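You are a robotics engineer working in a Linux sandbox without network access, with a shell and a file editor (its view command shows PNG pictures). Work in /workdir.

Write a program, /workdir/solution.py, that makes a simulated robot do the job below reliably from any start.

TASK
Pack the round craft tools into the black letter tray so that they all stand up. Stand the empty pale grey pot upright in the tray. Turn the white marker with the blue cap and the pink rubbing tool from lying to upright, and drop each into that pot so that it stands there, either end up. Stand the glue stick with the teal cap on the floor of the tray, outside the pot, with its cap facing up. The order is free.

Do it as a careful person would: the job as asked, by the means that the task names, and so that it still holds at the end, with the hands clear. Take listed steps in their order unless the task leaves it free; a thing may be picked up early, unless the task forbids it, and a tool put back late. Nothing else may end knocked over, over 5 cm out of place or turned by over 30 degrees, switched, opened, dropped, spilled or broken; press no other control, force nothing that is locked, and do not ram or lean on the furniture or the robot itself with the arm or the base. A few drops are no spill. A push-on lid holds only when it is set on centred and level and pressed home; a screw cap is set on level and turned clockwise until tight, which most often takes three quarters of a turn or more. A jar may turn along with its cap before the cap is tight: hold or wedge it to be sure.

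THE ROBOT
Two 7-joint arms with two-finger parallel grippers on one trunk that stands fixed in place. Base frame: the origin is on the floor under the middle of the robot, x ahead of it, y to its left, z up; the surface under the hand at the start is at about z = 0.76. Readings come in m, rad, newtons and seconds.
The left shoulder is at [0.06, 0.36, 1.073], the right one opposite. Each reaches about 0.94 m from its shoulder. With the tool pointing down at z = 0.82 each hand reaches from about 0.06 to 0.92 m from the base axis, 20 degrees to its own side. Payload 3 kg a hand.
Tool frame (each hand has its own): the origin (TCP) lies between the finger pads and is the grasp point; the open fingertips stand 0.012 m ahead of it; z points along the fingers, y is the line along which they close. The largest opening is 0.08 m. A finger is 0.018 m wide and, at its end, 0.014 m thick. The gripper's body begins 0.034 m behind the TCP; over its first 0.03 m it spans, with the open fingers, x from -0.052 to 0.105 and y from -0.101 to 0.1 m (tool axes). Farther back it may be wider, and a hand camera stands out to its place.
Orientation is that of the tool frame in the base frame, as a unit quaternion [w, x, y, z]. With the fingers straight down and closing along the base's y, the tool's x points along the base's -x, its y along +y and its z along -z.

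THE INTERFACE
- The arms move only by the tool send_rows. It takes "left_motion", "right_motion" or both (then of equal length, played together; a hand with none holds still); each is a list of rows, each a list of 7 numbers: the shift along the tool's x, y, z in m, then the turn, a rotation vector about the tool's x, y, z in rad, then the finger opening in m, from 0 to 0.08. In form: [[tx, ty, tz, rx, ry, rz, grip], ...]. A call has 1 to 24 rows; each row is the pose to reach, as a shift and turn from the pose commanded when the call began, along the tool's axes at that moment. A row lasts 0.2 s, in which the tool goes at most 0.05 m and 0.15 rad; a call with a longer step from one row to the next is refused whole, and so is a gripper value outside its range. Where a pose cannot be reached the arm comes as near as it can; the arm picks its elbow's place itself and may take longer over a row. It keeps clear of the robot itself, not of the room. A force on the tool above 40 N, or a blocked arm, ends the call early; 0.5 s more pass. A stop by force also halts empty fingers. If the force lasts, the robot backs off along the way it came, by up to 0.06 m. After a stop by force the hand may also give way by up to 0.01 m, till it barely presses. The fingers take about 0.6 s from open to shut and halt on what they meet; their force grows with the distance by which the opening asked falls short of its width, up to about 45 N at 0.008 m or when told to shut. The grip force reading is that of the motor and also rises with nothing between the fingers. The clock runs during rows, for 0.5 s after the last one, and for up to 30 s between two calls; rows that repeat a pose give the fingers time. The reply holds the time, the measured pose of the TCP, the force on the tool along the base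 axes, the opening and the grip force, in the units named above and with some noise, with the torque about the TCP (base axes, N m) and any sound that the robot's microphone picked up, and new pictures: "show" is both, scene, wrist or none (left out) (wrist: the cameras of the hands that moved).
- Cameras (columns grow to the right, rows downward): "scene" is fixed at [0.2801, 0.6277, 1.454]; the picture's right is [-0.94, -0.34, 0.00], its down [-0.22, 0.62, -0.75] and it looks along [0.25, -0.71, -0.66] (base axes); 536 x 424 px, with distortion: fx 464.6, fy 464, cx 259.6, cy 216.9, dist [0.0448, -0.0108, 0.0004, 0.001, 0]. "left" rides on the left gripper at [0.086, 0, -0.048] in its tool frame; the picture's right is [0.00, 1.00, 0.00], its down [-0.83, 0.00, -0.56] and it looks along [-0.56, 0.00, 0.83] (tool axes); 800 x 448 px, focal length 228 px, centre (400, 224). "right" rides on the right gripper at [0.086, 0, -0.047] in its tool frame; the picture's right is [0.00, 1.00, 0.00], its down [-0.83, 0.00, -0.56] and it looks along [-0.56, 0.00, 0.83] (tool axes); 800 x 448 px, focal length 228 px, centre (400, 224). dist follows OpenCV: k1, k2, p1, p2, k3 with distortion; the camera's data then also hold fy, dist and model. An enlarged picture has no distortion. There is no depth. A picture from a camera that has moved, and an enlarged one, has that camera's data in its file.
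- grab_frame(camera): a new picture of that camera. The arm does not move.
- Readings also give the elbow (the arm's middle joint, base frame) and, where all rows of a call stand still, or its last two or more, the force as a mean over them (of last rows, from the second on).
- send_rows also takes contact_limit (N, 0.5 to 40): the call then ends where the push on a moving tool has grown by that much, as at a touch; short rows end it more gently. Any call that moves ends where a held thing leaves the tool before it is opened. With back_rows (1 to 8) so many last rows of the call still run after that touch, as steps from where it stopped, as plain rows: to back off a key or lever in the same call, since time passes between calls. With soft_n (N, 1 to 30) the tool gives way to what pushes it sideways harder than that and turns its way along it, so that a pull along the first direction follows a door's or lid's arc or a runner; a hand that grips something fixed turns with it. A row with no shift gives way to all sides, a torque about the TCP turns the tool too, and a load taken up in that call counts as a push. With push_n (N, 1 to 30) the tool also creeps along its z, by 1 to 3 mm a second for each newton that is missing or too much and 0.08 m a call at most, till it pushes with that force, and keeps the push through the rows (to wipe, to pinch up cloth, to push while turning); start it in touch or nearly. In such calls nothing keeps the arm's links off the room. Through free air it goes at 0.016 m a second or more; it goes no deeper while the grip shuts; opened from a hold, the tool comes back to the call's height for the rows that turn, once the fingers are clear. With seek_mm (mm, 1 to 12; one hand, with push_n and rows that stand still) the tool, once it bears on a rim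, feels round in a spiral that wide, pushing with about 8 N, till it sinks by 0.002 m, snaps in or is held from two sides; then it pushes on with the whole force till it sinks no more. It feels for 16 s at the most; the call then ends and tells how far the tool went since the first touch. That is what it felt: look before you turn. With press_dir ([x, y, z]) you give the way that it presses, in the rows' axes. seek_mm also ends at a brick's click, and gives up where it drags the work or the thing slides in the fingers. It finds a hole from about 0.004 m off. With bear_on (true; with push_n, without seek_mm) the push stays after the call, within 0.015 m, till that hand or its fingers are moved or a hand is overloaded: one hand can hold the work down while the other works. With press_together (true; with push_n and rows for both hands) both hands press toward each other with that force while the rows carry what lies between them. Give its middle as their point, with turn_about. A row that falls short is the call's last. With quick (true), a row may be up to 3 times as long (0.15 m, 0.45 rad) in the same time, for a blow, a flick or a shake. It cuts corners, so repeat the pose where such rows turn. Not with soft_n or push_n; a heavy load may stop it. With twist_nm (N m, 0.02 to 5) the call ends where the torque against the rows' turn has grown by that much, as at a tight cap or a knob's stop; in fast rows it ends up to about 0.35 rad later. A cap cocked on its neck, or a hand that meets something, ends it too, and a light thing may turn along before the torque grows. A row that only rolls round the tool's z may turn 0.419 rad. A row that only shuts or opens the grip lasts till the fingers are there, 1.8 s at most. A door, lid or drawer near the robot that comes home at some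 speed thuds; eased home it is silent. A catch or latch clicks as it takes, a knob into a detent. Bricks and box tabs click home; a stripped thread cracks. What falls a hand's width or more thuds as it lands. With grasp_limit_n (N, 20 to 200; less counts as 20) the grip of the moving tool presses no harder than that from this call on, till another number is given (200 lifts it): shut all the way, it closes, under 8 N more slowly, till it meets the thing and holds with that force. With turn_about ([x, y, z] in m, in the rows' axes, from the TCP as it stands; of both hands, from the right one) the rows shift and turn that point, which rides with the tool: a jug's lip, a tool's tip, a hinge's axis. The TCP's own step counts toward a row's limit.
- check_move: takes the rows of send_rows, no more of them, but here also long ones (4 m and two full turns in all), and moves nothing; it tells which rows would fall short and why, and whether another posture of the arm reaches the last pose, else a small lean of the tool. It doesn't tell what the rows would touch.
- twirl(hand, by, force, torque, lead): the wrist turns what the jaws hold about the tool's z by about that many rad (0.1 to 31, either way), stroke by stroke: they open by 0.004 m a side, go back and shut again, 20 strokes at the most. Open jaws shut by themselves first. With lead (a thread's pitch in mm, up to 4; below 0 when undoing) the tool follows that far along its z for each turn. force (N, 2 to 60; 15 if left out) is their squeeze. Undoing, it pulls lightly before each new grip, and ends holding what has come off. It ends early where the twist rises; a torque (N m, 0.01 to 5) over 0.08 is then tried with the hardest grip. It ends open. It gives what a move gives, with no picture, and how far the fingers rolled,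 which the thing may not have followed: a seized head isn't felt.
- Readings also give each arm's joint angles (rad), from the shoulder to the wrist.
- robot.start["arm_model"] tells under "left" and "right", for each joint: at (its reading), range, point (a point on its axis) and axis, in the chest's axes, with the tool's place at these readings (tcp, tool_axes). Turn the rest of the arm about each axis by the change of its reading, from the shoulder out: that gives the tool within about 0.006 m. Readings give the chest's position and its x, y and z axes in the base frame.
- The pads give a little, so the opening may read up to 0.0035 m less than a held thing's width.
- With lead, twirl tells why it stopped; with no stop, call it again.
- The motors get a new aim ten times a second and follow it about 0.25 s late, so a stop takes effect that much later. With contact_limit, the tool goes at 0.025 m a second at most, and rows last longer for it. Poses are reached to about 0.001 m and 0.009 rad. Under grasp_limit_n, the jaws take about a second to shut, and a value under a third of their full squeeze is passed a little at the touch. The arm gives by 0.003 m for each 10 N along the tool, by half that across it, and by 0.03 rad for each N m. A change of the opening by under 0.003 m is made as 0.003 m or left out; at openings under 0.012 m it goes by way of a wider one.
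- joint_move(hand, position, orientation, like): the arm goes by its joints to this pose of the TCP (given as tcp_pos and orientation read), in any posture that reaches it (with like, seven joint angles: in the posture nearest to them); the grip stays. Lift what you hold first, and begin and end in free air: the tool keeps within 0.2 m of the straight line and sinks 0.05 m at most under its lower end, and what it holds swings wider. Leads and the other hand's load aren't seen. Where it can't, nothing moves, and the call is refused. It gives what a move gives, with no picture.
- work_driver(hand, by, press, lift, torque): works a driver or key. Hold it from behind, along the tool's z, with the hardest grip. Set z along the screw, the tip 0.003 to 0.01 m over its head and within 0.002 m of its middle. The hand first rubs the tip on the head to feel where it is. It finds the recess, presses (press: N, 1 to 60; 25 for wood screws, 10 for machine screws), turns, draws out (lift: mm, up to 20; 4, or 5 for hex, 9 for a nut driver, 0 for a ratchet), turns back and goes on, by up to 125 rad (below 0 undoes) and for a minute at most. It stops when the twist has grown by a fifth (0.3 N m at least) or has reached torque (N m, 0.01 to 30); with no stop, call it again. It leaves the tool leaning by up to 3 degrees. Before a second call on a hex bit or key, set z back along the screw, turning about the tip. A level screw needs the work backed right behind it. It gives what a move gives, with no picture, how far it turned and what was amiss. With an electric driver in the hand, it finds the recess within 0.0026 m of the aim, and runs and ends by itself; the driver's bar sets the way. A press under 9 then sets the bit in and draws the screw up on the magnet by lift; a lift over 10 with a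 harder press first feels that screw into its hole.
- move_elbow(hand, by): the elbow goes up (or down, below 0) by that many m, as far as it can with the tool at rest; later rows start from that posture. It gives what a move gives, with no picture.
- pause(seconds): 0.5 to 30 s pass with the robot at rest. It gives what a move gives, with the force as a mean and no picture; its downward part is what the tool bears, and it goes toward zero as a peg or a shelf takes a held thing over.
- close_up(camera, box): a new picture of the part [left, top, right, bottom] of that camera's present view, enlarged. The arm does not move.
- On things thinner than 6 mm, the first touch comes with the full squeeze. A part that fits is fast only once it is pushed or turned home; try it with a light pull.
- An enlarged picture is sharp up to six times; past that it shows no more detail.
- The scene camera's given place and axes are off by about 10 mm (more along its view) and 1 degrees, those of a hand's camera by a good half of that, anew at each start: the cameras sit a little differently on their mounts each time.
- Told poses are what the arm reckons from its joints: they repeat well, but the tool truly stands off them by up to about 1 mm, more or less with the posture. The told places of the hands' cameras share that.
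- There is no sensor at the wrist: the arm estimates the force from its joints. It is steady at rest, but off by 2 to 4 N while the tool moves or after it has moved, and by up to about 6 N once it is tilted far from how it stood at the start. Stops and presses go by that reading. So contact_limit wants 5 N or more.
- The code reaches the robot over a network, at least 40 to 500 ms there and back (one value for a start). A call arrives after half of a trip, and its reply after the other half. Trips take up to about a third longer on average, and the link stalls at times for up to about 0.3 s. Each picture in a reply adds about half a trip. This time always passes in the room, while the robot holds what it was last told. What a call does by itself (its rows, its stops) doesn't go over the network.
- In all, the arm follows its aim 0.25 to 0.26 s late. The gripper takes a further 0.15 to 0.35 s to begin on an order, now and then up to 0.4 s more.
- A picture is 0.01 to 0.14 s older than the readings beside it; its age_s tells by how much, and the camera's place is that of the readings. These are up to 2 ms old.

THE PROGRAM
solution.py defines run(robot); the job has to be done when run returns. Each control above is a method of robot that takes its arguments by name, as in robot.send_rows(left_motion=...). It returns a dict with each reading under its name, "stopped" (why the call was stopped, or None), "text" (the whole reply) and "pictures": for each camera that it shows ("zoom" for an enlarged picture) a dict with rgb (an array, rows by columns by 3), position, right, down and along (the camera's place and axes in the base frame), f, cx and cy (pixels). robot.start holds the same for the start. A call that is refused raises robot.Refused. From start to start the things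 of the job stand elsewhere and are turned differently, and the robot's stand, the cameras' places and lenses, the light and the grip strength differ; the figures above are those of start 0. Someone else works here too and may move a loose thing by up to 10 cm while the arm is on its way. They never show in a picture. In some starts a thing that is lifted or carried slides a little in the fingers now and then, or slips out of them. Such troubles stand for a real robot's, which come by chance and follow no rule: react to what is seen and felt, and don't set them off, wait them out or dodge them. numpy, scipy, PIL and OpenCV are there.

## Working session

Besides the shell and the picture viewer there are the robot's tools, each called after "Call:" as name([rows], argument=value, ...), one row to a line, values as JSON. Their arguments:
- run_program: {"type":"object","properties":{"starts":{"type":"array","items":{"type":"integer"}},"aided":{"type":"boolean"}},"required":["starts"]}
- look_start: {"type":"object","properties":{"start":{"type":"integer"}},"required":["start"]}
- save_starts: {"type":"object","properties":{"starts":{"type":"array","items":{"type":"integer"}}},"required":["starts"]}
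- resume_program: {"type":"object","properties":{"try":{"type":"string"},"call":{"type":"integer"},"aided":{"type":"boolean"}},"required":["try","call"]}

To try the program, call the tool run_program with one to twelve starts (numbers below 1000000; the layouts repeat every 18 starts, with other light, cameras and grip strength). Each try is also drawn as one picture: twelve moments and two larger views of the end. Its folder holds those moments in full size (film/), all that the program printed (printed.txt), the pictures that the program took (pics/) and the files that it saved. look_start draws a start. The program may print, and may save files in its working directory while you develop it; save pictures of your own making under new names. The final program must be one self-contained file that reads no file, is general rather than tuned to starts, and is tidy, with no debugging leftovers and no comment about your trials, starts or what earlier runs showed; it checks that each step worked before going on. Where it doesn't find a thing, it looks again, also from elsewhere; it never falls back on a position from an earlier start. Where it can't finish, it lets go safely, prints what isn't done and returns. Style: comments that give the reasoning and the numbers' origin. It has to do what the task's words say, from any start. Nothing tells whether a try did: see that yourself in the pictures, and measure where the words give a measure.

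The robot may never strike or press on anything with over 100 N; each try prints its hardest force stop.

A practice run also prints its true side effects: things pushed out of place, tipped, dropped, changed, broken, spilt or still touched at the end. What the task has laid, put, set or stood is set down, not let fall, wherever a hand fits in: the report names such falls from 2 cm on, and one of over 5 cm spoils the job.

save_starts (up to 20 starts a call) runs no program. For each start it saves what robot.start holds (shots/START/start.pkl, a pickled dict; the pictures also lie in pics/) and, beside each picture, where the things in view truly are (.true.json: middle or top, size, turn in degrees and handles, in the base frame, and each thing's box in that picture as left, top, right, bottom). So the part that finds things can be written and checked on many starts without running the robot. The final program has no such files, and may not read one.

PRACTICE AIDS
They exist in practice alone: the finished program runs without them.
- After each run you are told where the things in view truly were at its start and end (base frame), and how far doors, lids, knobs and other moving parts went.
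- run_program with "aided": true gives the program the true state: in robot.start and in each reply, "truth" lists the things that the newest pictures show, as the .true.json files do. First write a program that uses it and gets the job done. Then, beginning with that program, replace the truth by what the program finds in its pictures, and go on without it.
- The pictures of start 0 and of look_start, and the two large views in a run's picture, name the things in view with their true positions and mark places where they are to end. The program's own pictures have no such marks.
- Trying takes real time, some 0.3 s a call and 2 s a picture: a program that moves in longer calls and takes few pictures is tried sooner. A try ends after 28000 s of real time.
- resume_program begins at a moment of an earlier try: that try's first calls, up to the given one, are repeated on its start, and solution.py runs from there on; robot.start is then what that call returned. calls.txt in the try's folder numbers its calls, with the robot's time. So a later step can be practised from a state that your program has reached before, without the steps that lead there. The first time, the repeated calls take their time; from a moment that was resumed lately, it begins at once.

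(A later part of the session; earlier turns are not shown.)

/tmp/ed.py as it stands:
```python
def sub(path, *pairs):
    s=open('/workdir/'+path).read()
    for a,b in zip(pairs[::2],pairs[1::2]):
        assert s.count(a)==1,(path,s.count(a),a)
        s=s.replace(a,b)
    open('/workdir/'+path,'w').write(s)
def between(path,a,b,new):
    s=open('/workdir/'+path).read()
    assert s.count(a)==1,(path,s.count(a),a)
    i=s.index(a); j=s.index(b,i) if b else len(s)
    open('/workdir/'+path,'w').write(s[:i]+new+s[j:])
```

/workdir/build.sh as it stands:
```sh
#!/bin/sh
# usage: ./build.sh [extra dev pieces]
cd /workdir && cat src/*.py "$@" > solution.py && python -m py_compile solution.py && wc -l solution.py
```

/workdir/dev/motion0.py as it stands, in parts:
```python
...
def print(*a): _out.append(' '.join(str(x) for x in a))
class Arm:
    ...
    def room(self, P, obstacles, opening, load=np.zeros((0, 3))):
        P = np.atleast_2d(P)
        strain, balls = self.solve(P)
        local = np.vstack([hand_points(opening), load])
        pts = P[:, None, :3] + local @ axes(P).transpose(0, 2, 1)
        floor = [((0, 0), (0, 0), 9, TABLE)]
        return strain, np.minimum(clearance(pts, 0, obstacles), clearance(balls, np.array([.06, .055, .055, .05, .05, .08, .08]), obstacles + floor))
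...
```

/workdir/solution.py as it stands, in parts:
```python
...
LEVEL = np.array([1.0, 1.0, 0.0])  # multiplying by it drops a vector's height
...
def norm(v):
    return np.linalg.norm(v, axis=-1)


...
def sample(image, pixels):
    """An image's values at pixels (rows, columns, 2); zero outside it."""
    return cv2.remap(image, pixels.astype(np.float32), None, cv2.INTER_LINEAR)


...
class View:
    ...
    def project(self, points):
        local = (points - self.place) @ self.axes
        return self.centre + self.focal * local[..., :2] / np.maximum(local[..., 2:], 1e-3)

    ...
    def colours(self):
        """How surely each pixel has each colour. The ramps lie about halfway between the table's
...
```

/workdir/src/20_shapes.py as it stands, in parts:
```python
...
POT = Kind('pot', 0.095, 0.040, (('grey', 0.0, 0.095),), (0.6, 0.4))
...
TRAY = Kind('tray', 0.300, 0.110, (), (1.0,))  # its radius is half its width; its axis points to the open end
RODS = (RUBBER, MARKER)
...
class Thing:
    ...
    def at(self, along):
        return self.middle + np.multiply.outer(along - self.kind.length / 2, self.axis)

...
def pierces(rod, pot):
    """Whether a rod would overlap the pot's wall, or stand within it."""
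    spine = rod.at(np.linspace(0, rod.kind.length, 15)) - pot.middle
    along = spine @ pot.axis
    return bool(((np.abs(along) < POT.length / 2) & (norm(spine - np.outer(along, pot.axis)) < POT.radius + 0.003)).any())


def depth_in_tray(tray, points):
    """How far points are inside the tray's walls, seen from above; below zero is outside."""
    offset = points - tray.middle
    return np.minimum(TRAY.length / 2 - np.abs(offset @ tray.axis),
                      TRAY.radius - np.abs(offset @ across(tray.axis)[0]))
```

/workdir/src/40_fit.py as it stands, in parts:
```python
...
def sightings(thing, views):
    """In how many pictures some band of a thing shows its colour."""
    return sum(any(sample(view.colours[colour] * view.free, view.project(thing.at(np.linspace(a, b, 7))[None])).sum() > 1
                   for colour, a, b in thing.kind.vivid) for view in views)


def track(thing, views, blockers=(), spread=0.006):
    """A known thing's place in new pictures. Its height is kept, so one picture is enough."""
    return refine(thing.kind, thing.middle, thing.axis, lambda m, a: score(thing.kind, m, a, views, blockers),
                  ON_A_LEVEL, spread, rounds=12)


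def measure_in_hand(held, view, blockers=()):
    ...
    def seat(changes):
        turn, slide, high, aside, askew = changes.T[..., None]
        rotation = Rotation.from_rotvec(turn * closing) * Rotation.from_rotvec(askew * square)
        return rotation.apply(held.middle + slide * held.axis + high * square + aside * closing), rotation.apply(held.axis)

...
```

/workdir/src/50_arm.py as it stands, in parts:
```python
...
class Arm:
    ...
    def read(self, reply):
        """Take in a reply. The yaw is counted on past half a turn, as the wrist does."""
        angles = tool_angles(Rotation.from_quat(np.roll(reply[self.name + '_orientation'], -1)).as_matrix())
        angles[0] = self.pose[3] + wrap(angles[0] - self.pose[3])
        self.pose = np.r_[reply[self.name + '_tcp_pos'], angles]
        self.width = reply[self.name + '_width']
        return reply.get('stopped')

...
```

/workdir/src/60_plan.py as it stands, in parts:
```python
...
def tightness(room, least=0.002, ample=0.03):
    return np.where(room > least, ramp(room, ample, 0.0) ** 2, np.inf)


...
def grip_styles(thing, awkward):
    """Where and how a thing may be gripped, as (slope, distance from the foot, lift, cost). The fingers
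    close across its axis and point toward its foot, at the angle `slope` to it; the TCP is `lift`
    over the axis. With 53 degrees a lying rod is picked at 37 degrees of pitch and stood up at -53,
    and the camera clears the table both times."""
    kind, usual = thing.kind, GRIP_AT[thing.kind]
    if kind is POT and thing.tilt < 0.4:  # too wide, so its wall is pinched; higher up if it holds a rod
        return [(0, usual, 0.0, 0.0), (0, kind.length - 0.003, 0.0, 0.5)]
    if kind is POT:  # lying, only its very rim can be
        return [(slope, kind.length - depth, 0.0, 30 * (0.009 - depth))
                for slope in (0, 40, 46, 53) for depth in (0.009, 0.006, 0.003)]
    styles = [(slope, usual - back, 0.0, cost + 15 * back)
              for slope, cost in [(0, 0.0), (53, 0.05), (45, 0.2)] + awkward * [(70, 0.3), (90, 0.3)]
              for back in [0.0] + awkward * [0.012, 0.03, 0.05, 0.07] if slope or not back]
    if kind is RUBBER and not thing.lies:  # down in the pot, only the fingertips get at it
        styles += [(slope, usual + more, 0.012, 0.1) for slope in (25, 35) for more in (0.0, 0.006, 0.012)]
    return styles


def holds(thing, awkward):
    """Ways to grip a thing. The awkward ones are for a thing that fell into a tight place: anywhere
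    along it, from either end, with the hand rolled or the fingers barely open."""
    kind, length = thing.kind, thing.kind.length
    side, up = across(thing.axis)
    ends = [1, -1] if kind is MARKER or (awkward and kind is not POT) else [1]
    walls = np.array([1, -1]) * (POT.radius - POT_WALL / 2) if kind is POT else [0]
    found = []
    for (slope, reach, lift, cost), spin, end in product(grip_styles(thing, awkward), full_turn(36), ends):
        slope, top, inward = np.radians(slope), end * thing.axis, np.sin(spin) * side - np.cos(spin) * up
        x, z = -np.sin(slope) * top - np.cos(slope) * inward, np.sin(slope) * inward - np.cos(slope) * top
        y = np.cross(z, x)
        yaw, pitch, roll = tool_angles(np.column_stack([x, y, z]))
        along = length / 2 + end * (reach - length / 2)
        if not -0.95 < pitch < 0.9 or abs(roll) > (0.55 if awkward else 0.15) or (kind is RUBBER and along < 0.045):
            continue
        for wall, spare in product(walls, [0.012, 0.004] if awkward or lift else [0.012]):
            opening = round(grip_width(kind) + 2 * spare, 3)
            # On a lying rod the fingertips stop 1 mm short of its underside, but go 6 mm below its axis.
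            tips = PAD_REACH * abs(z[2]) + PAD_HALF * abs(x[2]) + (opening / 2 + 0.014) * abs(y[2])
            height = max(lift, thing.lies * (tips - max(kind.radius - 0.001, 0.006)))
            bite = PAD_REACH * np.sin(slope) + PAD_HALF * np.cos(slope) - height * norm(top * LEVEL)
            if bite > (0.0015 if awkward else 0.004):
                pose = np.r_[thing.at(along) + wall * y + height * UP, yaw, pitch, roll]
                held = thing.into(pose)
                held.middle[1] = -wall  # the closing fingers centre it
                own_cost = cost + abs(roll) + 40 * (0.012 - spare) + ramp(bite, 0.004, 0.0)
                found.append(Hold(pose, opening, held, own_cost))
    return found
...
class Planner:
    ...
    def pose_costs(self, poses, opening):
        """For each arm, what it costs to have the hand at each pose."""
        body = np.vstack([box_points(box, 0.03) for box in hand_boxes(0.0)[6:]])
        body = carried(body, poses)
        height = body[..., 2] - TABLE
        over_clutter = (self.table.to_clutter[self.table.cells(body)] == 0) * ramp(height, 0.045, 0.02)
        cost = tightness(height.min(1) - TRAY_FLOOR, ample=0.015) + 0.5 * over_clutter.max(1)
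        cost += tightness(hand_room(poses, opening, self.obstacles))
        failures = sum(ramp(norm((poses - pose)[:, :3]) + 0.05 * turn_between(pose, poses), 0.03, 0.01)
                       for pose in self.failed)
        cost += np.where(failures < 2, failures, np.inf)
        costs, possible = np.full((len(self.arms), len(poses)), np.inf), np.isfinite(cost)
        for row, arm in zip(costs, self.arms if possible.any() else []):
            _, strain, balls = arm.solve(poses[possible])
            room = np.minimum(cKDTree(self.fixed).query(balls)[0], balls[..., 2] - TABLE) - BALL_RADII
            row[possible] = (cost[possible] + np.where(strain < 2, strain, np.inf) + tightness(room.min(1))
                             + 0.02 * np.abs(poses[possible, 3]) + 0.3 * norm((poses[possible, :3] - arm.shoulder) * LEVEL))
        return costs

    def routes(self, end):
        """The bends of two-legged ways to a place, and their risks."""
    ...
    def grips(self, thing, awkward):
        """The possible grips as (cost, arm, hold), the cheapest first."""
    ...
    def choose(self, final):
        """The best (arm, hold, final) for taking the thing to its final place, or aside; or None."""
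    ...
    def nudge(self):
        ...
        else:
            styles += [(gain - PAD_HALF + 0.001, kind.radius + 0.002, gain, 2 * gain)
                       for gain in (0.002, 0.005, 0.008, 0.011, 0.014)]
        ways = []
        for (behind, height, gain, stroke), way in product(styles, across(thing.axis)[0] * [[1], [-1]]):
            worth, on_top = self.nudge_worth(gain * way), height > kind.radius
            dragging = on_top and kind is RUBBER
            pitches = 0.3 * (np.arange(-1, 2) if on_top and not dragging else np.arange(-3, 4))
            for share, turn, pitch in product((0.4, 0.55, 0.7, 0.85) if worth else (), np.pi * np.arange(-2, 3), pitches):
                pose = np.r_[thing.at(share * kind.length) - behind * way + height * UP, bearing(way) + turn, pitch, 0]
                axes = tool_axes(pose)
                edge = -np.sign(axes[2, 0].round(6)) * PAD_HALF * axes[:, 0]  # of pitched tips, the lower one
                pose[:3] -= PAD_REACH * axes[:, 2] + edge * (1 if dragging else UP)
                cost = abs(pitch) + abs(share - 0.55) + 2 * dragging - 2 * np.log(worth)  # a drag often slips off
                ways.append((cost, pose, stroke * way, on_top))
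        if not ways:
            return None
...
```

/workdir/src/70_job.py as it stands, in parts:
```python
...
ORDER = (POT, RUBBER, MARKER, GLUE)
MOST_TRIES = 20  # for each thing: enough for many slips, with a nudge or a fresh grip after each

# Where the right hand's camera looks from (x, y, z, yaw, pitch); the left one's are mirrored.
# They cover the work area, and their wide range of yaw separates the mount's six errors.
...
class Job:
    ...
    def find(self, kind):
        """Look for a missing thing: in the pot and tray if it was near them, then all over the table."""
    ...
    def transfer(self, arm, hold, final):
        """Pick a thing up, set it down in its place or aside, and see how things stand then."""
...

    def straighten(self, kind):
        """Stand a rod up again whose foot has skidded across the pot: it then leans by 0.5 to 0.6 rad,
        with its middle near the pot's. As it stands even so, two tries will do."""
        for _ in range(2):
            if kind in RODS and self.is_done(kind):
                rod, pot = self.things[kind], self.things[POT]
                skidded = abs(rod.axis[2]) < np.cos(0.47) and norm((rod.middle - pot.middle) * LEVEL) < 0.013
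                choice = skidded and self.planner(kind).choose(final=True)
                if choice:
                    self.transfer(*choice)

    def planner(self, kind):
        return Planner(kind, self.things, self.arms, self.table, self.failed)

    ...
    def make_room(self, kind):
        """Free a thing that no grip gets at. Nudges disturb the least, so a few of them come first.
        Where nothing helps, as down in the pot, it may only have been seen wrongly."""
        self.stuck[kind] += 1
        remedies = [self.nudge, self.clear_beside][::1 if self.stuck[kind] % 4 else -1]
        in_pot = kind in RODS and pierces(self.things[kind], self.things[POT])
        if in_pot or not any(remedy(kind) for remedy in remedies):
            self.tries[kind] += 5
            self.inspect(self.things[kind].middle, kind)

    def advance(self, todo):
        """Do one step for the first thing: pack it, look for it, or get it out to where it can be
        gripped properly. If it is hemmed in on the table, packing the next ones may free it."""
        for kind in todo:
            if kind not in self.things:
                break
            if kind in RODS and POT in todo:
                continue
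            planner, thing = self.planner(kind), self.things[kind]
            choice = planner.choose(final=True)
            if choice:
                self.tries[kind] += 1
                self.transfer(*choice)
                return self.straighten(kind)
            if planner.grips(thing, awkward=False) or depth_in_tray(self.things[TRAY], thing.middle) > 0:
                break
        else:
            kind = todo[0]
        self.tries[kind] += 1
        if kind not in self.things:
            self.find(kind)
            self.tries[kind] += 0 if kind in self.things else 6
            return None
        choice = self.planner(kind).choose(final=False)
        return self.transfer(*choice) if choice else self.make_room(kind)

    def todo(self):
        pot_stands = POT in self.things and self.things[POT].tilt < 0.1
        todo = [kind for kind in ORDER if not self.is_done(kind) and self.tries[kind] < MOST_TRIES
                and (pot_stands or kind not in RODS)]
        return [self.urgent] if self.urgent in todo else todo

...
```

```bash
cd /workdir && cp -r src /tmp/src_before_tidy && cat > /tmp/e.py <<'E'
exec(open('dev/ed.py').read())
between('src/70_job.py', "    def straighten(self, kind):", "    def planner(self, kind):", "")
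between('src/70_job.py', "    def advance(self, todo):", "    def todo(self):", '''    def prepare(self, kind):
        """For a thing that can't be packed as it is: look for it, or get it out to where it can be
        gripped properly."""
        self.tries[kind] += 1
        if kind not in self.things:
            self.find(kind)
            self.tries[kind] += 0 if kind in self.things else FRUITLESS
        elif choice := self.planner(kind).choose(final=False):
            self.transfer(*choice)
        else:
            self.make_room(kind)

    def advance(self, todo):
        """Do one step for the first thing. If it is hemmed in on the table, packing the next ones
        may free it, so they get their turn first."""
        first = todo[0]
        for kind in todo:
            if kind not in self.things:
                first = kind
                break
            if kind in RODS and POT in todo:
                continue
            planner, thing = self.planner(kind), self.things[kind]
            if choice := planner.choose(final=True):
                self.tries[kind] += 1
                self.transfer(*choice)
                return
            if planner.grips(thing, awkward=False) or depth_in_tray(self.things[TRAY], thing.middle) > 0:
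                first = kind
                break
        self.prepare(first)

''')
sub('src/70_job.py', "            self.tries[kind] += 5\n", "            self.tries[kind] += FRUITLESS\n",
    "MOST_TRIES = 20  # for each thing: enough for many slips, with a nudge or a fresh grip after each\n",
    "MOST_TRIES = 20  # for each thing: enough for many slips, with a nudge or a fresh grip after each\nFRUITLESS = 5    # what a step that finds neither the thing nor a way to it counts in addition\n")
sub('src/60_plan.py',
 '''    """Where and how a thing may be gripped, as (slope, distance from the foot, lift, cost). The fingers
    close across its axis and point toward its foot, at the angle `slope` to it; the TCP is `lift`
    over the axis. With 53 degrees a lying rod is picked at 37 degrees of pitch and stood up at -53,
    and the camera clears the table both times."""''',
 '''    """Where and how a thing may be gripped, as (slope, distance from the foot, cost). The fingers close
    across its axis and point toward its foot, at `slope` degrees to it. With 53 a lying rod is picked
    at 37 degrees of pitch and stood up at -53, and the camera clears the table both times."""''',
 "[(0, usual, 0.0, 0.0), (0, kind.length - 0.003, 0.0, 0.5)]", "[(0, usual, 0.0), (0, kind.length - 0.003, 0.5)]",
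 "(slope, kind.length - depth, 0.0, 30 * (0.009 - depth))", "(slope, kind.length - depth, 30 * (0.009 - depth))",
 "for (slope, reach, lift, cost), spin, end", "for (slope, reach, cost), spin, end",
 "if awkward or lift else [0.012]", "if awkward else [0.012]",
 "height = max(lift, thing.lies", "height = max(0.0, thing.lies")
between('src/60_plan.py', "    styles = [(slope, usual - back, 0.0, cost + 15 * back)", "def holds(", '''    return [(slope, usual - back, cost + 15 * back)
            for slope, cost in [(0, 0.0), (53, 0.05), (45, 0.2)] + awkward * [(70, 0.3), (90, 0.3)]
            for back in [0.0] + awkward * [0.012, 0.03, 0.05, 0.07] if slope or not back]


''')
E
cat dev/ed.py; python /tmp/e.py && ./build.sh dev/trace.py && python --version && diff -r /tmp/src_before_tidy src | head -120; awk 'length>120{print FILENAME": "FNR": "length}' src/*.py
```

```text
def sub(path, *pairs):
    s=open('/workdir/'+path).read()
    for a,b in zip(pairs[::2],pairs[1::2]):
        assert s.count(a)==1,(path,s.count(a),a)
        s=s.replace(a,b)
    open('/workdir/'+path,'w').write(s)
def between(path,a,b,new):
    s=open('/workdir/'+path).read()
    assert s.count(a)==1,(path,s.count(a),a)
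    i=s.index(a); j=s.index(b,i) if b else len(s)
    open('/workdir/'+path,'w').write(s[:i]+new+s[j:])
1718 solution.py
Python 3.13.15
diff -r /tmp/src_before_tidy/60_plan.py src/60_plan.py
64,67c64,66
<     """Where and how a thing may be gripped, as (slope, distance from the foot, lift, cost). The fingers
<     close across its axis and point toward its foot, at the angle `slope` to it; the TCP is `lift`
<     over the axis. With 53 degrees a lying rod is picked at 37 degrees of pitch and stood up at -53,
<     and the camera clears the table both times."""
---
>     """Where and how a thing may be gripped, as (slope, distance from the foot, cost). The fingers close
>     across its axis and point toward its foot, at `slope` degrees to it. With 53 a lying rod is picked
>     at 37 degrees of pitch and stood up at -53, and the camera clears the table both times."""
70c69
<         return [(0, usual, 0.0, 0.0), (0, kind.length - 0.003, 0.0, 0.5)]
---
>         return [(0, usual, 0.0), (0, kind.length - 0.003, 0.5)]
72c71
<         return [(slope, kind.length - depth, 0.0, 30 * (0.009 - depth))
---
>         return [(slope, kind.length - depth, 30 * (0.009 - depth))
74,79c73,75
<     styles = [(slope, usual - back, 0.0, cost + 15 * back)
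<               for slope, cost in [(0, 0.0), (53, 0.05), (45, 0.2)] + awkward * [(70, 0.3), (90, 0.3)]
<               for back in [0.0] + awkward * [0.012, 0.03, 0.05, 0.07] if slope or not back]
<     if kind is RUBBER and not thing.lies:  # down in the pot, only the fingertips get at it
<         styles += [(slope, usual + more, 0.012, 0.1) for slope in (25, 35) for more in (0.0, 0.006, 0.012)]
<     return styles
---
>     return [(slope, usual - back, cost + 15 * back)
>             for slope, cost in [(0, 0.0), (53, 0.05), (45, 0.2)] + awkward * [(70, 0.3), (90, 0.3)]
>             for back in [0.0] + awkward * [0.012, 0.03, 0.05, 0.07] if slope or not back]
90c86
<     for (slope, reach, lift, cost), spin, end in product(grip_styles(thing, awkward), full_turn(36), ends):
---
>     for (slope, reach, cost), spin, end in product(grip_styles(thing, awkward), full_turn(36), ends):
98c94
<         for wall, spare in product(walls, [0.012, 0.004] if awkward or lift else [0.012]):
---
>         for wall, spare in product(walls, [0.012, 0.004] if awkward else [0.012]):
102c98
<             height = max(lift, thing.lies * (tips - max(kind.radius - 0.001, 0.006)))
---
>             height = max(0.0, thing.lies * (tips - max(kind.radius - 0.001, 0.006)))
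diff -r /tmp/src_before_tidy/70_job.py src/70_job.py
8a9
> FRUITLESS = 5    # what a step that finds neither the thing nor a way to it counts in addition
309,319d309
<     def straighten(self, kind):
<         """Stand a rod up again whose foot has skidded across the pot: it then leans by 0.5 to 0.6 rad,
<         with its middle near the pot's. As it stands even so, two tries will do."""
<         for _ in range(2):
<             if kind in RODS and self.is_done(kind):
<                 rod, pot = self.things[kind], self.things[POT]
<                 skidded = abs(rod.axis[2]) < np.cos(0.47) and norm((rod.middle - pot.middle) * LEVEL) < 0.013
<                 choice = skidded and self.planner(kind).choose(final=True)
<                 if choice:
<                     self.transfer(*choice)
< 
362c352
<             self.tries[kind] += 5
---
>             self.tries[kind] += FRUITLESS
364a355,366
>     def prepare(self, kind):
>         """For a thing that can't be packed as it is: look for it, or get it out to where it can be
>         gripped properly."""
>         self.tries[kind] += 1
>         if kind not in self.things:
>             self.find(kind)
>             self.tries[kind] += 0 if kind in self.things else FRUITLESS
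>         elif choice := self.planner(kind).choose(final=False):
>             self.transfer(*choice)
>         else:
>             self.make_room(kind)
> 
366,367c368,370
<         """Do one step for the first thing: pack it, look for it, or get it out to where it can be
<         gripped properly. If it is hemmed in on the table, packing the next ones may free it."""
---
>         """Do one step for the first thing. If it is hemmed in on the table, packing the next ones
>         may free it, so they get their turn first."""
>         first = todo[0]
369a373
>                 first = kind
374,375c378
<             choice = planner.choose(final=True)
<             if choice:
---
>             if choice := planner.choose(final=True):
378c381
<                 return self.straighten(kind)
---
>                 return
379a383
>                 first = kind
381,389c385
<         else:
<             kind = todo[0]
<         self.tries[kind] += 1
<         if kind not in self.things:
<             self.find(kind)
<             self.tries[kind] += 0 if kind in self.things else 6
<             return None
<         choice = self.planner(kind).choose(final=False)
<         return self.transfer(*choice) if choice else self.make_room(kind)
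---
>         self.prepare(first)
src/20_shapes.py: 120: 122
src/40_fit.py: 257: 121
src/40_fit.py: 278: 123
src/60_plan.py: 179: 124
src/60_plan.py: 342: 122
```

```bash
cd /workdir && cat > /tmp/e.py <<'E'
exec(open('dev/ed.py').read())
sub('src/20_shapes.py',
"    return bool(((np.abs(along) < POT.length / 2) & (norm(spine - np.outer(along, pot.axis)) < POT.radius + 0.003)).any())",
"    off_axis = norm(spine - np.outer(along, pot.axis))\n    return bool(((np.abs(along) < POT.length / 2) & (off_axis < POT.radius + 0.003)).any())")
between('src/40_fit.py', "    return sum(any(sample(view.colours[colour] * view.free", "def track(", '''    lines = [(colour, thing.at(np.linspace(start, end, 7))) for colour, start, end in thing.kind.vivid]
    return sum(any(sample(view.colours[colour] * view.free, view.project(line[None])).sum() > 1
                   for colour, line in lines) for view in views)


''')
sub('src/40_fit.py',
"        return rotation.apply(held.middle + slide * held.axis + high * square + aside * closing), rotation.apply(held.axis)",
"        middle = held.middle + slide * held.axis + high * square + aside * closing\n        return rotation.apply(middle), rotation.apply(held.axis)")
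between('src/60_plan.py', "            row[possible] = (cost[possible]", "        return costs\n\n    def routes", '''            stretch = 0.02 * np.abs(poses[possible, 3]) + 0.3 * norm((poses[possible, :3] - arm.shoulder) * LEVEL)
            row[possible] = cost[possible] + np.where(strain < 2, strain, np.inf) + tightness(room.min(1)) + stretch
''')
sub('src/60_plan.py',
"            for share, turn, pitch in product((0.4, 0.55, 0.7, 0.85) if worth else (), np.pi * np.arange(-2, 3), pitches):",
"            shares = (0.4, 0.55, 0.7, 0.85) if worth else ()\n            for share, turn, pitch in product(shares, np.pi * np.arange(-2, 3), pitches):")
E
python /tmp/e.py && ./build.sh && awk 'length>120{print FILENAME": "FNR": "length}' src/*.py
cat > /tmp/u.py <<'E'
import ast,re,collections
s=open('/workdir/solution.py').read(); t=ast.parse(s)
words=collections.Counter(re.findall(r'[A-Za-z_]\w*', re.sub(r'""".*?"""|#[^\n]*','',s,flags=re.S)))
for n in ast.walk(t):
    if isinstance(n,(ast.FunctionDef,ast.ClassDef)) and words[n.name]<2: print('unused def',n.name)
    if isinstance(n,ast.Name) and isinstance(n.ctx,ast.Store) and words[n.id]<2: print('unused',n.id,n.lineno)
    if isinstance(n,ast.Attribute) and isinstance(n.ctx,ast.Store) and words[n.attr]<2: print('unused attr',n.attr,n.lineno)
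    if isinstance(n,ast.FunctionDef):
        st={x.id for x in ast.walk(n) if isinstance(x,ast.Name) and isinstance(x.ctx,ast.Store)}|{a.arg for a in n.args.args}
        ld={x.id for x in ast.walk(n) if isinstance(x,ast.Name) and isinstance(x.ctx,ast.Load)}
        if st-ld-{'_','self'}: print(n.name,st-ld)
E
python /tmp/u.py
```

```text
1653 solution.py
unused def run
```

Call:
run_program(starts=[120,121,122,123,124,125,126,127,128,129,130,131], aided=false)

```text
start 120: the program ran to its end; ended at 296 s after 165 calls; force stops 0; side effects: none; picture: runs/016_start120/film.png
truly, at the start (base frame, m): brush pot middle [0.551, 0.157, 0.807], turned 32.0 degrees; tray top [0.522, -0.381, 0.764], turned -178.0 degrees; marker pen middle [0.445, 0.32, 0.769], turned 67.0 degrees; burnisher middle [0.819, 0.078, 0.772], turned -140.0 degrees; glue stick middle [0.416, 0.066, 0.808], turned 23.0 degrees; white backing board middle [0.783, 0.268, 0.761], turned -77.0 degrees; letter tray middle [0.522, -0.381, 0.792], turned -178.0 degrees; spent backing paper middle [0.812, 0.234, 0.763], its own corners [[0.784, 0.248, 0.763], [0.782, 0.222, 0.763], [0.84, 0.225, 0.763], [0.842, 0.241, 0.763]], 100% lying open
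truly, at the end (base frame, m): brush pot middle [0.526, -0.304, 0.811], turned 65.0 degrees; tray top [0.522, -0.381, 0.764], turned -178.0 degrees; marker pen middle [0.549, -0.31, 0.835], turned -111.0 degrees; burnisher middle [0.526, -0.32, 0.822], turned -104.0 degrees; glue stick middle [0.549, -0.42, 0.812], turned 23.0 degrees
truly, parts that move: glue gun switch slides from 0 (shut) to 8 (open) mm: 0 at the start, 0 to 0 on the way, 0 at the end; glue gun trigger slides from 0 (shut) to 12 (open) mm: -0 at the start, -0 to -0 on the way, -0 at the end; loaded glue stick slides from 0 (shut) to 50 (open) mm: 0 at the start, 0 to 0 on the way, 0 at the end
All four things stand in the tray.

start 121: the program ran to its end; ended at 281 s after 160 calls; force stops 0; side effects: none; picture: runs/016_start121/film.png
truly, at the start (base frame, m): brush pot middle [0.599, -0.004, 0.807], turned -153.0 degrees; tray top [0.476, -0.262, 0.764], turned -25.0 degrees; marker pen middle [0.468, 0.039, 0.769], turned -69.0 degrees; burnisher middle [0.769, 0.078, 0.772], turned -140.0 degrees; glue stick middle [0.375, 0.031, 0.808], turned 44.0 degrees; letter tray middle [0.476, -0.262, 0.792], turned -25.0 degrees; white backing board middle [0.733, 0.268, 0.761], turned -77.0 degrees; spent backing paper middle [0.762, 0.234, 0.763], its own corners [[0.734, 0.248, 0.763], [0.732, 0.222, 0.763], [0.79, 0.225, 0.763], [0.792, 0.241, 0.763]], 100% lying open; olive sprig transfer middle [0.79, 0.113, 0.767], its own corners [[0.79, 0.126, 0.767], [0.754, 0.097, 0.767], [0.823, 0.111, 0.767], [0.828, 0.13, 0.767]], 100% lying open; printout middle [0.801, 0.304, 0.763], its own corners [[0.741, 0.379, 0.763], [0.744, 0.227, 0.763], [0.86, 0.229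, 0.763], [0.857, 0.381, 0.761]], 100% lying open; glue gun switch middle [0.685, -0.44, 0.792], slid to 0.0 (shut 0.0, open 0.008)
truly, at the end (base frame, m): brush pot middle [0.514, -0.195, 0.811], turned -152.0 degrees; tray top [0.476, -0.262, 0.764], turned -25.0 degrees; marker pen middle [0.531, -0.201, 0.835], turned 68.0 degrees; burnisher middle [0.501, -0.217, 0.824], turned -121.0 degrees; glue stick middle [0.435, -0.288, 0.812], turned 44.0 degrees; old wood plaque middle [0.7, 0.665, 0.766], turned -94.0 degrees
truly, parts that move: glue gun switch slides from 0 (shut) to 8 (open) mm: 0 at the start, 0 to 0 on the way, 0 at the end; glue gun trigger slides from 0 (shut) to 12 (open) mm: -0 at the start, -0 to -0 on the way, -0 at the end; loaded glue stick slides from 0 (shut) to 50 (open) mm: 0 at the start, 0 to 0 on the way, 0 at the end
All four things stand in the tray.

start 122: the program ran to its end; ended at 322 s after 160 calls; force stops 0; side effects: none; picture: runs/016_start122/film.png
truly, at the start (base frame, m): brush pot middle [0.548, 0.026, 0.807], turned -123.0 degrees; tray top [0.53, -0.273, 0.764], turned -180.0 degrees; marker pen middle [0.505, 0.37, 0.769], turned -175.0 degrees; burnisher middle [0.769, 0.128, 0.772], turned -140.0 degrees; glue stick middle [0.577, 0.144, 0.808], turned -30.0 degrees; letter tray middle [0.53, -0.273, 0.792], turned -180.0 degrees; white backing board middle [0.733, 0.318, 0.761], turned -77.0 degrees; spent backing paper middle [0.762, 0.284, 0.763], its own corners [[0.734, 0.298, 0.763], [0.732, 0.272, 0.763], [0.79, 0.274, 0.763], [0.792, 0.29, 0.763]], 100% lying open; glue gun switch middle [0.685, -0.39, 0.792], slid to 0.0 (shut 0.0, open 0.008); olive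 sprig transfer middle [0.79, 0.163, 0.767], its own corners [[0.79, 0.176, 0.767], [0.754, 0.147, 0.767], [0.824, 0.161, 0.767], [0.828, 0.18, 0.767]], 100% lying open; printout middle [0.801, 0.354, 0.763], its own corners [[0.741, 0.429, 0.763], [0.744, 0.277, 0.763], [0.86, 0.279, 0.763], [0.857, 0.431, 0.761]], 100% lying open; glue gun trigger middle [0.72, -0.358, 0.775], slid to -0.0 (shut 0.0, open 0.012); hot glue gun middle [0.72, -0.355, 0.775], turned -90.0 degrees; small leaf transfer middle [0.782, -0.144, 0.76], its own corners [[0.746, -0.139, 0.76], [0.769, -0.155, 0.76], [0.796, -0.154, 0.76], [0.818, -0.136, 0.76]], 100% lying open
truly, at the end (base frame, m): brush pot middle [0.514, -0.206, 0.811], turned -125.0 degrees; tray top [0.53, -0.273, 0.764], turned -180.0 degrees; marker pen middle [0.527, -0.19, 0.835], turned 139.0 degrees; burnisher middle [0.499, -0.221, 0.826], turned -150.0 degrees; glue stick middle [0.547, -0.331, 0.812], turned -30.0 degrees; old wood plaque middle [0.7, 0.715, 0.766], turned -94.0 degrees
truly, parts that move: glue gun switch slides from 0 (shut) to 8 (open) mm: 0 at the start, 0 to 0 on the way, 0 at the end; glue gun trigger slides from 0 (shut) to 12 (open) mm: -0 at the start, -0 to -0 on the way, -0 at the end; loaded glue stick slides from 0 (shut) to 50 (open) mm: 0 at the start, 0 to 0 on the way, 0 at the end
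All four things stand in the tray.

start 123: the program ran to its end; ended at 287 s after 163 calls; force stops 0; side effects: none; picture: runs/016_start123/film.png
truly, at the start (base frame, m): brush pot middle [0.597, -0.047, 0.807], turned -129.0 degrees; tray top [0.476, -0.318, 0.764], turned -95.0 degrees; marker pen middle [0.477, 0.297, 0.769], turned 0.0 degrees; burnisher middle [0.769, 0.078, 0.772], turned -140.0 degrees; glue stick middle [0.462, -0.164, 0.808], turned -78.0 degrees; letter tray middle [0.476, -0.318, 0.792], turned -95.0 degrees; glue gun switch middle [0.685, -0.44, 0.792], slid to 0.0 (shut 0.0, open 0.008); hot glue gun middle [0.72, -0.405, 0.775], turned -90.0 degrees; white backing board middle [0.733, 0.268, 0.761], turned -77.0 degrees; glue gun trigger middle [0.72, -0.408, 0.775], slid to -0.0 (shut 0.0, open 0.012); spent backing paper middle [0.762, 0.234, 0.763], its own corners [[0.734, 0.248, 0.763], [0.732, 0.222, 0.763], [0.79, 0.225, 0.763], [0.792, 0.241, 0.763]], 100% lying open; loaded glue stick middle [0.685, -0.473, 0.776], slid to 0.0 (shut 0.0, open 0.05); silicone glue mat middle [0.725, -0.42, 0.761], turned -88.0 degrees
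truly, at the end (base frame, m): brush pot middle [0.529, -0.295, 0.811], turned -129.0 degrees; tray top [0.476, -0.318, 0.764], turned -95.0 degrees; marker pen middle [0.513, -0.287, 0.835], turned -116.0 degrees; burnisher middle [0.521, -0.305, 0.826], turned -143.0 degrees; glue stick middle [0.411, -0.296, 0.812], turned -33.0 degrees; old wood plaque middle [0.7, 0.665, 0.766], turned -94.0 degrees
truly, parts that move: glue gun switch slides from 0 (shut) to 8 (open) mm: 0 at the start, 0 to 0 on the way, 0 at the end; glue gun trigger slides from 0 (shut) to 12 (open) mm: -0 at the start, -0 to -0 on the way, -0 at the end; loaded glue stick slides from 0 (shut) to 50 (open) mm: 0 at the start, 0 to 0 on the way, 0 at the end
All four things stand in the tray.

start 124: the program ran to its end; ended at 278 s after 161 calls; force stops 0; side effects: none; picture: runs/016_start124/film.png
truly, at the start (base frame, m): brush pot middle [0.629, 0.143, 0.807], turned 140.0 degrees; tray top [0.524, -0.311, 0.764], turned 179.0 degrees; marker pen middle [0.53, 0.4, 0.769], turned -56.0 degrees; burnisher middle [0.819, 0.128, 0.772], turned -140.0 degrees; glue stick middle [0.544, 0.063, 0.808], turned 86.0 degrees; letter tray middle [0.524, -0.311, 0.792], turned 179.0 degrees
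truly, at the end (base frame, m): brush pot middle [0.51, -0.245, 0.811], turned 143.0 degrees; tray top [0.524, -0.311, 0.764], turned 179.0 degrees; marker pen middle [0.496, -0.232, 0.835], turned -132.0 degrees; burnisher middle [0.498, -0.262, 0.825], turned -149.0 degrees; glue stick middle [0.544, -0.364, 0.812], turned 81.0 degrees
truly, parts that move: glue gun trigger slides from 0 (shut) to 12 (open) mm: -0 at the start, -0 to -0 on the way, -0 at the end; glue gun switch slides from 0 (shut) to 8 (open) mm: 0 at the start, 0 to 0 on the way, 0 at the end; loaded glue stick slides from 0 (shut) to 50 (open) mm: 0 at the start, 0 to 0 on the way, 0 at the end
All four things stand in the tray.

start 125: the program ran to its end; ended at 384 s after 223 calls; force stops 0; side effects: none; picture: runs/016_start125/film.png
truly, at the start (base frame, m): brush pot middle [0.432, -0.023, 0.807], turned -92.0 degrees; tray top [0.39, -0.269, 0.764], turned -8.0 degrees; marker pen middle [0.383, 0.197, 0.769], turned 119.0 degrees; burnisher middle [0.719, 0.078, 0.772], turned -140.0 degrees; glue stick middle [0.511, 0.121, 0.808], turned -16.0 degrees; white backing board middle [0.683, 0.268, 0.761], turned -77.0 degrees; spent backing paper middle [0.712, 0.234, 0.763], its own corners [[0.684, 0.248, 0.763], [0.682, 0.222, 0.763], [0.74, 0.224, 0.763], [0.742, 0.24, 0.763]], 100% lying open; small leaf transfer middle [0.732, -0.194, 0.76], its own corners [[0.696, -0.189, 0.76], [0.719, -0.205, 0.76], [0.746, -0.204, 0.76], [0.768, -0.186, 0.76]], 100% lying open; glue gun switch middle [0.635, -0.44, 0.792], slid to 0.0 (shut 0.0, open 0.008); printout middle [0.751, 0.304, 0.763], its own corners [[0.691, 0.379, 0.763], [0.694, 0.227,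 0.763], [0.81, 0.229, 0.763], [0.807, 0.381, 0.761]], 100% lying open; glue gun trigger middle [0.67, -0.408, 0.775], slid to -0.0 (shut 0.0, open 0.012); hot glue gun middle [0.67, -0.405, 0.775], turned -90.0 degrees; large leaf transfer middle [0.786, -0.215, 0.76], its own corners [[0.769, -0.19, 0.76], [0.754, -0.215, 0.76], [0.801, -0.242, 0.76], [0.82, -0.217, 0.76]], 100% lying open; lid middle [0.86, 0.4, 0.839], turned -100.0 degrees; silicone glue mat middle [0.675, -0.42, 0.761], turned -88.0 degrees; olive sprig transfer middle [0.74, 0.113, 0.767], its own corners [[0.74, 0.126, 0.767], [0.704, 0.097, 0.767], [0.773, 0.111, 0.767], [0.778, 0.13, 0.767]], 100% lying open
truly, at the end (base frame, m): brush pot middle [0.39, -0.201, 0.811], turned -95.0 degrees; tray top [0.39, -0.269, 0.764], turned -8.0 degrees; marker pen middle [0.408, -0.208, 0.835], turned -101.0 degrees; burnisher middle [0.372, -0.204, 0.828], turned 171.0 degrees; glue stick middle [0.4, -0.331, 0.812], turned -21.0 degrees
truly, parts that move: glue gun switch slides from 0 (shut) to 8 (open) mm: 0 at the start, 0 to 0 on the way, 0 at the end; glue gun trigger slides from 0 (shut) to 12 (open) mm: -0 at the start, -0 to -0 on the way, -0 at the end; loaded glue stick slides from 0 (shut) to 50 (open) mm: 0 at the start, 0 to 0 on the way, 0 at the end
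All four things stand in the tray.

start 126: the program ran to its end; ended at 399 s after 209 calls; force stops 0; side effects: none; picture: runs/016_start126/film.png
truly, at the start (base frame, m): brush pot middle [0.557, -0.006, 0.807], turned -121.0 degrees; tray top [0.511, -0.319, 0.764], turned 173.0 degrees; marker pen middle [0.583, 0.277, 0.769], turned -29.0 degrees; burnisher middle [0.819, 0.078, 0.772], turned -140.0 degrees; glue stick middle [0.454, 0.145, 0.808], turned -3.0 degrees; letter tray middle [0.511, -0.319, 0.792], turned 173.0 degrees; glue gun switch middle [0.735, -0.44, 0.792], slid to 0.0 (shut 0.0, open 0.008); glue gun trigger middle [0.77, -0.408, 0.775], slid to -0.0 (shut 0.0, open 0.012); hot glue gun middle [0.77, -0.405, 0.775], turned -90.0 degrees; small leaf transfer middle [0.832, -0.194, 0.76], its own corners [[0.796, -0.189, 0.76], [0.819, -0.205, 0.76], [0.846, -0.204, 0.76], [0.868, -0.186, 0.76]], 100% lying open
truly, at the end (base frame, m): brush pot middle [0.51, -0.249, 0.811], turned -118.0 degrees; tray top [0.511, -0.319, 0.764], turned 173.0 degrees; marker pen middle [0.5, -0.235, 0.835], turned 88.0 degrees; burnisher middle [0.504, -0.272, 0.825], turned -95.0 degrees; glue stick middle [0.586, -0.224, 0.812], turned 12.0 degrees
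truly, parts that move: glue gun switch slides from 0 (shut) to 8 (open) mm: 0 at the start, 0 to 0 on the way, 0 at the end; glue gun trigger slides from 0 (shut) to 12 (open) mm: -0 at the start, -0 to -0 on the way, -0 at the end; loaded glue stick slides from 0 (shut) to 50 (open) mm: 0 at the start, 0 to 0 on the way, 0 at the end
All four things stand in the tray.

start 127: the program ran to its end; ended at 443 s after 250 calls; force stops 0; side effects: none; picture: runs/016_start127/film.png
truly, at the start (base frame, m): brush pot middle [0.547, -0.004, 0.807], turned -162.0 degrees; tray top [0.462, -0.496, 0.764], turned -13.0 degrees; marker pen middle [0.456, 0.202, 0.769], turned -38.0 degrees; burnisher middle [0.769, 0.078, 0.772], turned -140.0 degrees; glue stick middle [0.416, 0.067, 0.808], turned 47.0 degrees; olive sprig transfer middle [0.79, 0.113, 0.767], its own corners [[0.79, 0.126, 0.767], [0.754, 0.097, 0.767], [0.823, 0.111, 0.767], [0.828, 0.13, 0.767]], 100% lying open; spent backing paper middle [0.762, 0.234, 0.763], its own corners [[0.734, 0.248, 0.763], [0.732, 0.222, 0.763], [0.79, 0.224, 0.763], [0.792, 0.24, 0.763]], 100% lying open; white backing board middle [0.733, 0.268, 0.761], turned -77.0 degrees; framed sign middle [0.8, 0.0, 0.767], turned -90.0 degrees; printout middle [0.801, 0.304, 0.763], its own corners [[0.741, 0.379, 0.763], [0.744, 0.227, 0.763], [0.86, 0.229, 0.763], [0.857, 0.381, 0.761]], 100% lying open; glue gun switch middle [0.685, -0.44, 0.792], slid to 0.0 (shut 0.0, open 0.008); letter tray middle [0.462, -0.496, 0.792], turned -13.0 degrees; hot glue gun middle [0.72, -0.405, 0.775], turned -90.0 degrees; glue gun trigger middle [0.72, -0.408, 0.775], slid to -0.0 (shut 0.0, open 0.012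); loaded glue stick middle [0.685, -0.473, 0.776], slid to 0.0 (shut 0.0, open 0.05); lid middle [0.91, 0.4, 0.839], turned -100.0 degrees
truly, at the end (base frame, m): brush pot middle [0.511, -0.435, 0.811], turned -168.0 degrees; tray top [0.462, -0.496, 0.764], turned -13.0 degrees; marker pen middle [0.489, -0.433, 0.835], turned 87.0 degrees; burnisher middle [0.509, -0.418, 0.822], turned 97.0 degrees; glue stick middle [0.42, -0.482, 0.812], turned 43.0 degrees; letter tray middle [0.462, -0.496, 0.792], turned -13.0 degrees; old wood plaque middle [0.7, 0.665, 0.766], turned -94.0 degrees
truly, parts that move: glue gun switch slides from 0 (shut) to 8 (open) mm: 0 at the start, 0 to 0 on the way, 0 at the end; glue gun trigger slides from 0 (shut) to 12 (open) mm: -0 at the start, -0 to -0 on the way, -0 at the end; loaded glue stick slides from 0 (shut) to 50 (open) mm: 0 at the start, 0 to 0 on the way, 0 at the end
All four things stand in the tray.

start 128: the program ran to its end; ended at 443 s after 258 calls; force stops 0; side effects: none; picture: runs/016_start128/film.png
truly, at the start (base frame, m): brush pot middle [0.526, -0.001, 0.807], turned -177.0 degrees; tray top [0.491, -0.283, 0.764], turned 2.0 degrees; marker pen middle [0.532, 0.335, 0.769], turned 162.0 degrees; burnisher middle [0.769, 0.078, 0.772], turned -140.0 degrees; glue stick middle [0.565, 0.14, 0.808], turned -40.0 degrees; letter tray middle [0.491, -0.283, 0.792], turned 2.0 degrees; white backing board middle [0.733, 0.268, 0.761], turned -77.0 degrees; glue gun switch middle [0.685, -0.44, 0.792], slid to 0.0 (shut 0.0, open 0.008); small leaf transfer middle [0.782, -0.194, 0.76], its own corners [[0.746, -0.188, 0.76], [0.769, -0.205, 0.76], [0.796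, -0.204, 0.76], [0.818, -0.186, 0.76]], 100% lying open; spent backing paper middle [0.762, 0.234, 0.763], its own corners [[0.734, 0.248, 0.763], [0.732, 0.222, 0.763], [0.79, 0.225, 0.763], [0.792, 0.241, 0.763]], 100% lying open; glue gun trigger middle [0.72, -0.408, 0.775], slid to -0.0 (shut 0.0, open 0.012); hot glue gun middle [0.72, -0.405, 0.775], turned -90.0 degrees; bare wood plaque middle [0.71, 0.47, 0.766], turned -87.0 degrees
truly, at the end (base frame, m): brush pot middle [0.475, -0.214, 0.811], turned -175.0 degrees; tray top [0.491, -0.283, 0.764], turned 2.0 degrees; marker pen middle [0.492, -0.203, 0.835], turned 70.0 degrees; burnisher middle [0.458, -0.216, 0.828], turned 170.0 degrees; glue stick middle [0.499, -0.341, 0.812], turned -49.0 degrees; old wood plaque middle [0.7, 0.665, 0.766], turned -94.0 degrees
truly, parts that move: glue gun switch slides from 0 (shut) to 8 (open) mm: 0 at the start, 0 to 0 on the way, 0 at the end; glue gun trigger slides from 0 (shut) to 12 (open) mm: -0 at the start, -0 to -0 on the way, -0 at the end; loaded glue stick slides from 0 (shut) to 50 (open) mm: 0 at the start, 0 to 0 on the way, 0 at the end
All four things stand in the tray.

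start 129: the program ran to its end; ended at 994 s after 574 calls; force stops 0; side effects: none; picture: runs/016_start129/film.png
truly, at the start (base frame, m): brush pot middle [0.465, 0.043, 0.807], turned 100.0 degrees; tray top [0.445, -0.373, 0.764], turned -165.0 degrees; marker pen middle [0.431, 0.364, 0.769], turned 50.0 degrees; burnisher middle [0.769, 0.078, 0.772], turned -140.0 degrees; glue stick middle [0.381, 0.12, 0.808], turned 152.0 degrees; white backing board middle [0.733, 0.268, 0.761], turned -77.0 degrees; bare wood plaque middle [0.71, 0.47, 0.766], turned -87.0 degrees; spent backing paper middle [0.762, 0.234, 0.763], its own corners [[0.734, 0.248, 0.763], [0.732, 0.222, 0.763], [0.79, 0.224, 0.763], [0.792, 0.24, 0.763]], 100% lying open; glue gun switch middle [0.685, -0.44, 0.792], slid to 0.0 (shut 0.0, open 0.008); printout middle [0.801, 0.304, 0.763], its own corners [[0.741, 0.379, 0.763], [0.744, 0.227, 0.763], [0.86, 0.229, 0.763], [0.857, 0.381, 0.761]], 100% lying open; small leaf transfer middle [0.782, -0.194, 0.76], its own corners [[0.746, -0.189, 0.76], [0.769, -0.205, 0.76], [0.796, -0.204, 0.76], [0.818, -0.186, 0.76]], 100% lying open; glue gun trigger middle [0.72, -0.408, 0.775], slid to -0.0 (shut 0.0, open 0.012); hot glue gun middle [0.72, -0.405, 0.775], turned -90.0 degrees
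truly, at the end (base frame, m): brush pot middle [0.423, -0.315, 0.811], turned 88.0 degrees; tray top [0.445, -0.373, 0.764], turned -165.0 degrees; marker pen middle [0.44, -0.303, 0.835], turned 166.0 degrees; burnisher middle [0.409, -0.318, 0.826], turned -166.0 degrees; glue stick middle [0.381, 0.12, 0.808], turned 152.0 degrees
truly, parts that move: glue gun switch slides from 0 (shut) to 8 (open) mm: 0 at the start, 0 to 0 on the way, 0 at the end; glue gun trigger slides from 0 (shut) to 12 (open) mm: -0 at the start, -0 to -0 on the way, -0 at the end; loaded glue stick slides from 0 (shut) to 50 (open) mm: 0 at the start, 0 to 0 on the way, 0 at the end; heat tool switch slides from 0 (shut) to 8 (open) mm: 0 at the start, 0 to 0 on the way, 0 at the end
Not standing in place: glue stick.

start 130: the program ran to its end; ended at 283 s after 162 calls; force stops 0; side effects: none; picture: runs/016_start130/film.png
truly, at the start (base frame, m): brush pot middle [0.536, 0.164, 0.807], turned 91.0 degrees; tray top [0.496, -0.41, 0.764], turned 17.0 degrees; marker pen middle [0.575, 0.277, 0.769], turned 132.0 degrees; burnisher middle [0.819, 0.028, 0.772], turned -140.0 degrees; glue stick middle [0.498, -0.045, 0.808], turned -81.0 degrees; letter tray middle [0.496, -0.41, 0.792], turned 17.0 degrees; white backing board middle [0.783, 0.218, 0.761], turned -77.0 degrees; spent backing paper middle [0.812, 0.184, 0.763], its own corners [[0.784, 0.198, 0.763], [0.782, 0.172, 0.763], [0.84, 0.174, 0.763], [0.842, 0.19, 0.763]], 100% lying open; small leaf transfer middle [0.832, -0.244, 0.76], its own corners [[0.796, -0.239, 0.76], [0.819, -0.255, 0.76], [0.846, -0.254, 0.76], [0.868, -0.236, 0.76]], 100% lying open; glue gun switch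 middle [0.735, -0.49, 0.792], slid to 0.0 (shut 0.0, open 0.008); glue gun trigger middle [0.77, -0.458, 0.775], slid to -0.0 (shut 0.0, open 0.012); hot glue gun middle [0.77, -0.455, 0.775], turned -90.0 degrees; bare wood plaque middle [0.76, 0.42, 0.766], turned -87.0 degrees; printout middle [0.851, 0.254, 0.763], its own corners [[0.791, 0.329, 0.763], [0.794, 0.177, 0.763], [0.91, 0.179, 0.763], [0.907, 0.331, 0.761]], 100% lying open; large leaf transfer middle [0.886, -0.265, 0.76], its own corners [[0.869, -0.24, 0.76], [0.854, -0.265, 0.76], [0.901, -0.292, 0.76], [0.92, -0.267, 0.76]], 100% lying open; silicone glue mat middle [0.775, -0.47, 0.761], turned -88.0 degrees
truly, at the end (base frame, m): brush pot middle [0.511, -0.337, 0.811], turned 97.0 degrees; tray top [0.496, -0.41, 0.764], turned 17.0 degrees; marker pen middle [0.509, -0.318, 0.835], turned -4.0 degrees; burnisher middle [0.53, -0.334, 0.825], turned -1.0 degrees; glue stick middle [0.515, -0.466, 0.812], turned -76.0 degrees; letter tray middle [0.496, -0.41, 0.792], turned 17.0 degrees
truly, parts that move: glue gun switch slides from 0 (shut) to 8 (open) mm: 0 at the start, 0 to 0 on the way, 0 at the end; glue gun trigger slides from 0 (shut) to 12 (open) mm: -0 at the start, -0 to -0 on the way, -0 at the end; loaded glue stick slides from 0 (shut) to 50 (open) mm: 0 at the start, 0 to 0 on the way, 0 at the end
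All four things stand in the tray.

start 131: the program ran to its end; ended at 320 s after 182 calls; force stops 0; side effects: none; picture: runs/016_start131/film.png
truly, at the start (base frame, m): brush pot middle [0.589, 0.035, 0.807], turned -164.0 degrees; tray top [0.456, -0.209, 0.764], turned 92.0 degrees; marker pen middle [0.392, 0.038, 0.769], turned -112.0 degrees; burnisher middle [0.769, 0.078, 0.772], turned -140.0 degrees; glue stick middle [0.505, 0.017, 0.808], turned -97.0 degrees; letter tray middle [0.456, -0.209, 0.792], turned 92.0 degrees; white backing board middle [0.733, 0.268, 0.761], turned -77.0 degrees; glue gun switch middle [0.685, -0.44, 0.792], slid to 0.0 (shut 0.0, open 0.008); spent backing paper middle [0.762, 0.234, 0.763], its own corners [[0.734, 0.248, 0.763], [0.732, 0.222, 0.763], [0.79, 0.225, 0.763], [0.792, 0.241, 0.763]], 100% lying open; glue gun trigger middle [0.72, -0.408, 0.775], slid to -0.0 (shut 0.0, open 0.012); hot glue gun middle [0.72, -0.405, 0.775], turned -90.0 degrees; small leaf transfer middle [0.782, -0.194, 0.76], its own corners [[0.746, -0.188, 0.76], [0.769, -0.205, 0.76], [0.796, -0.204, 0.76], [0.818, -0.186, 0.76]], 100% lying open; olive sprig transfer middle [0.79, 0.113, 0.767], its own corners [[0.79, 0.126, 0.767], [0.754, 0.097, 0.767], [0.823, 0.111, 0.767], [0.828, 0.13, 0.767]], 100% lying open; loaded glue stick middle [0.685, -0.473, 0.776], slid to 0.0 (shut 0.0, open 0.05); silicone glue mat middle [0.725, -0.42, 0.761], turned -88.0 degrees
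truly, at the end (base frame, m): brush pot middle [0.53, -0.219, 0.811], turned -164.0 degrees; tray top [0.456, -0.209, 0.764], turned 92.0 degrees; marker pen middle [0.543, -0.204, 0.835], turned -16.0 degrees; burnisher middle [0.511, -0.233, 0.824], turned -143.0 degrees; glue stick middle [0.411, -0.19, 0.812], turned -97.0 degrees; old wood plaque middle [0.7, 0.665, 0.766], turned -94.0 degrees
truly, parts that move: glue gun switch slides from 0 (shut) to 8 (open) mm: 0 at the start, 0 to 0 on the way, 0 at the end; glue gun trigger slides from 0 (shut) to 12 (open) mm: -0 at the start, -0 to -0 on the way, -0 at the end; loaded glue stick slides from 0 (shut) to 50 (open) mm: 0 at the start, 0 to 0 on the way, 0 at the end
All four things stand in the tray.
```

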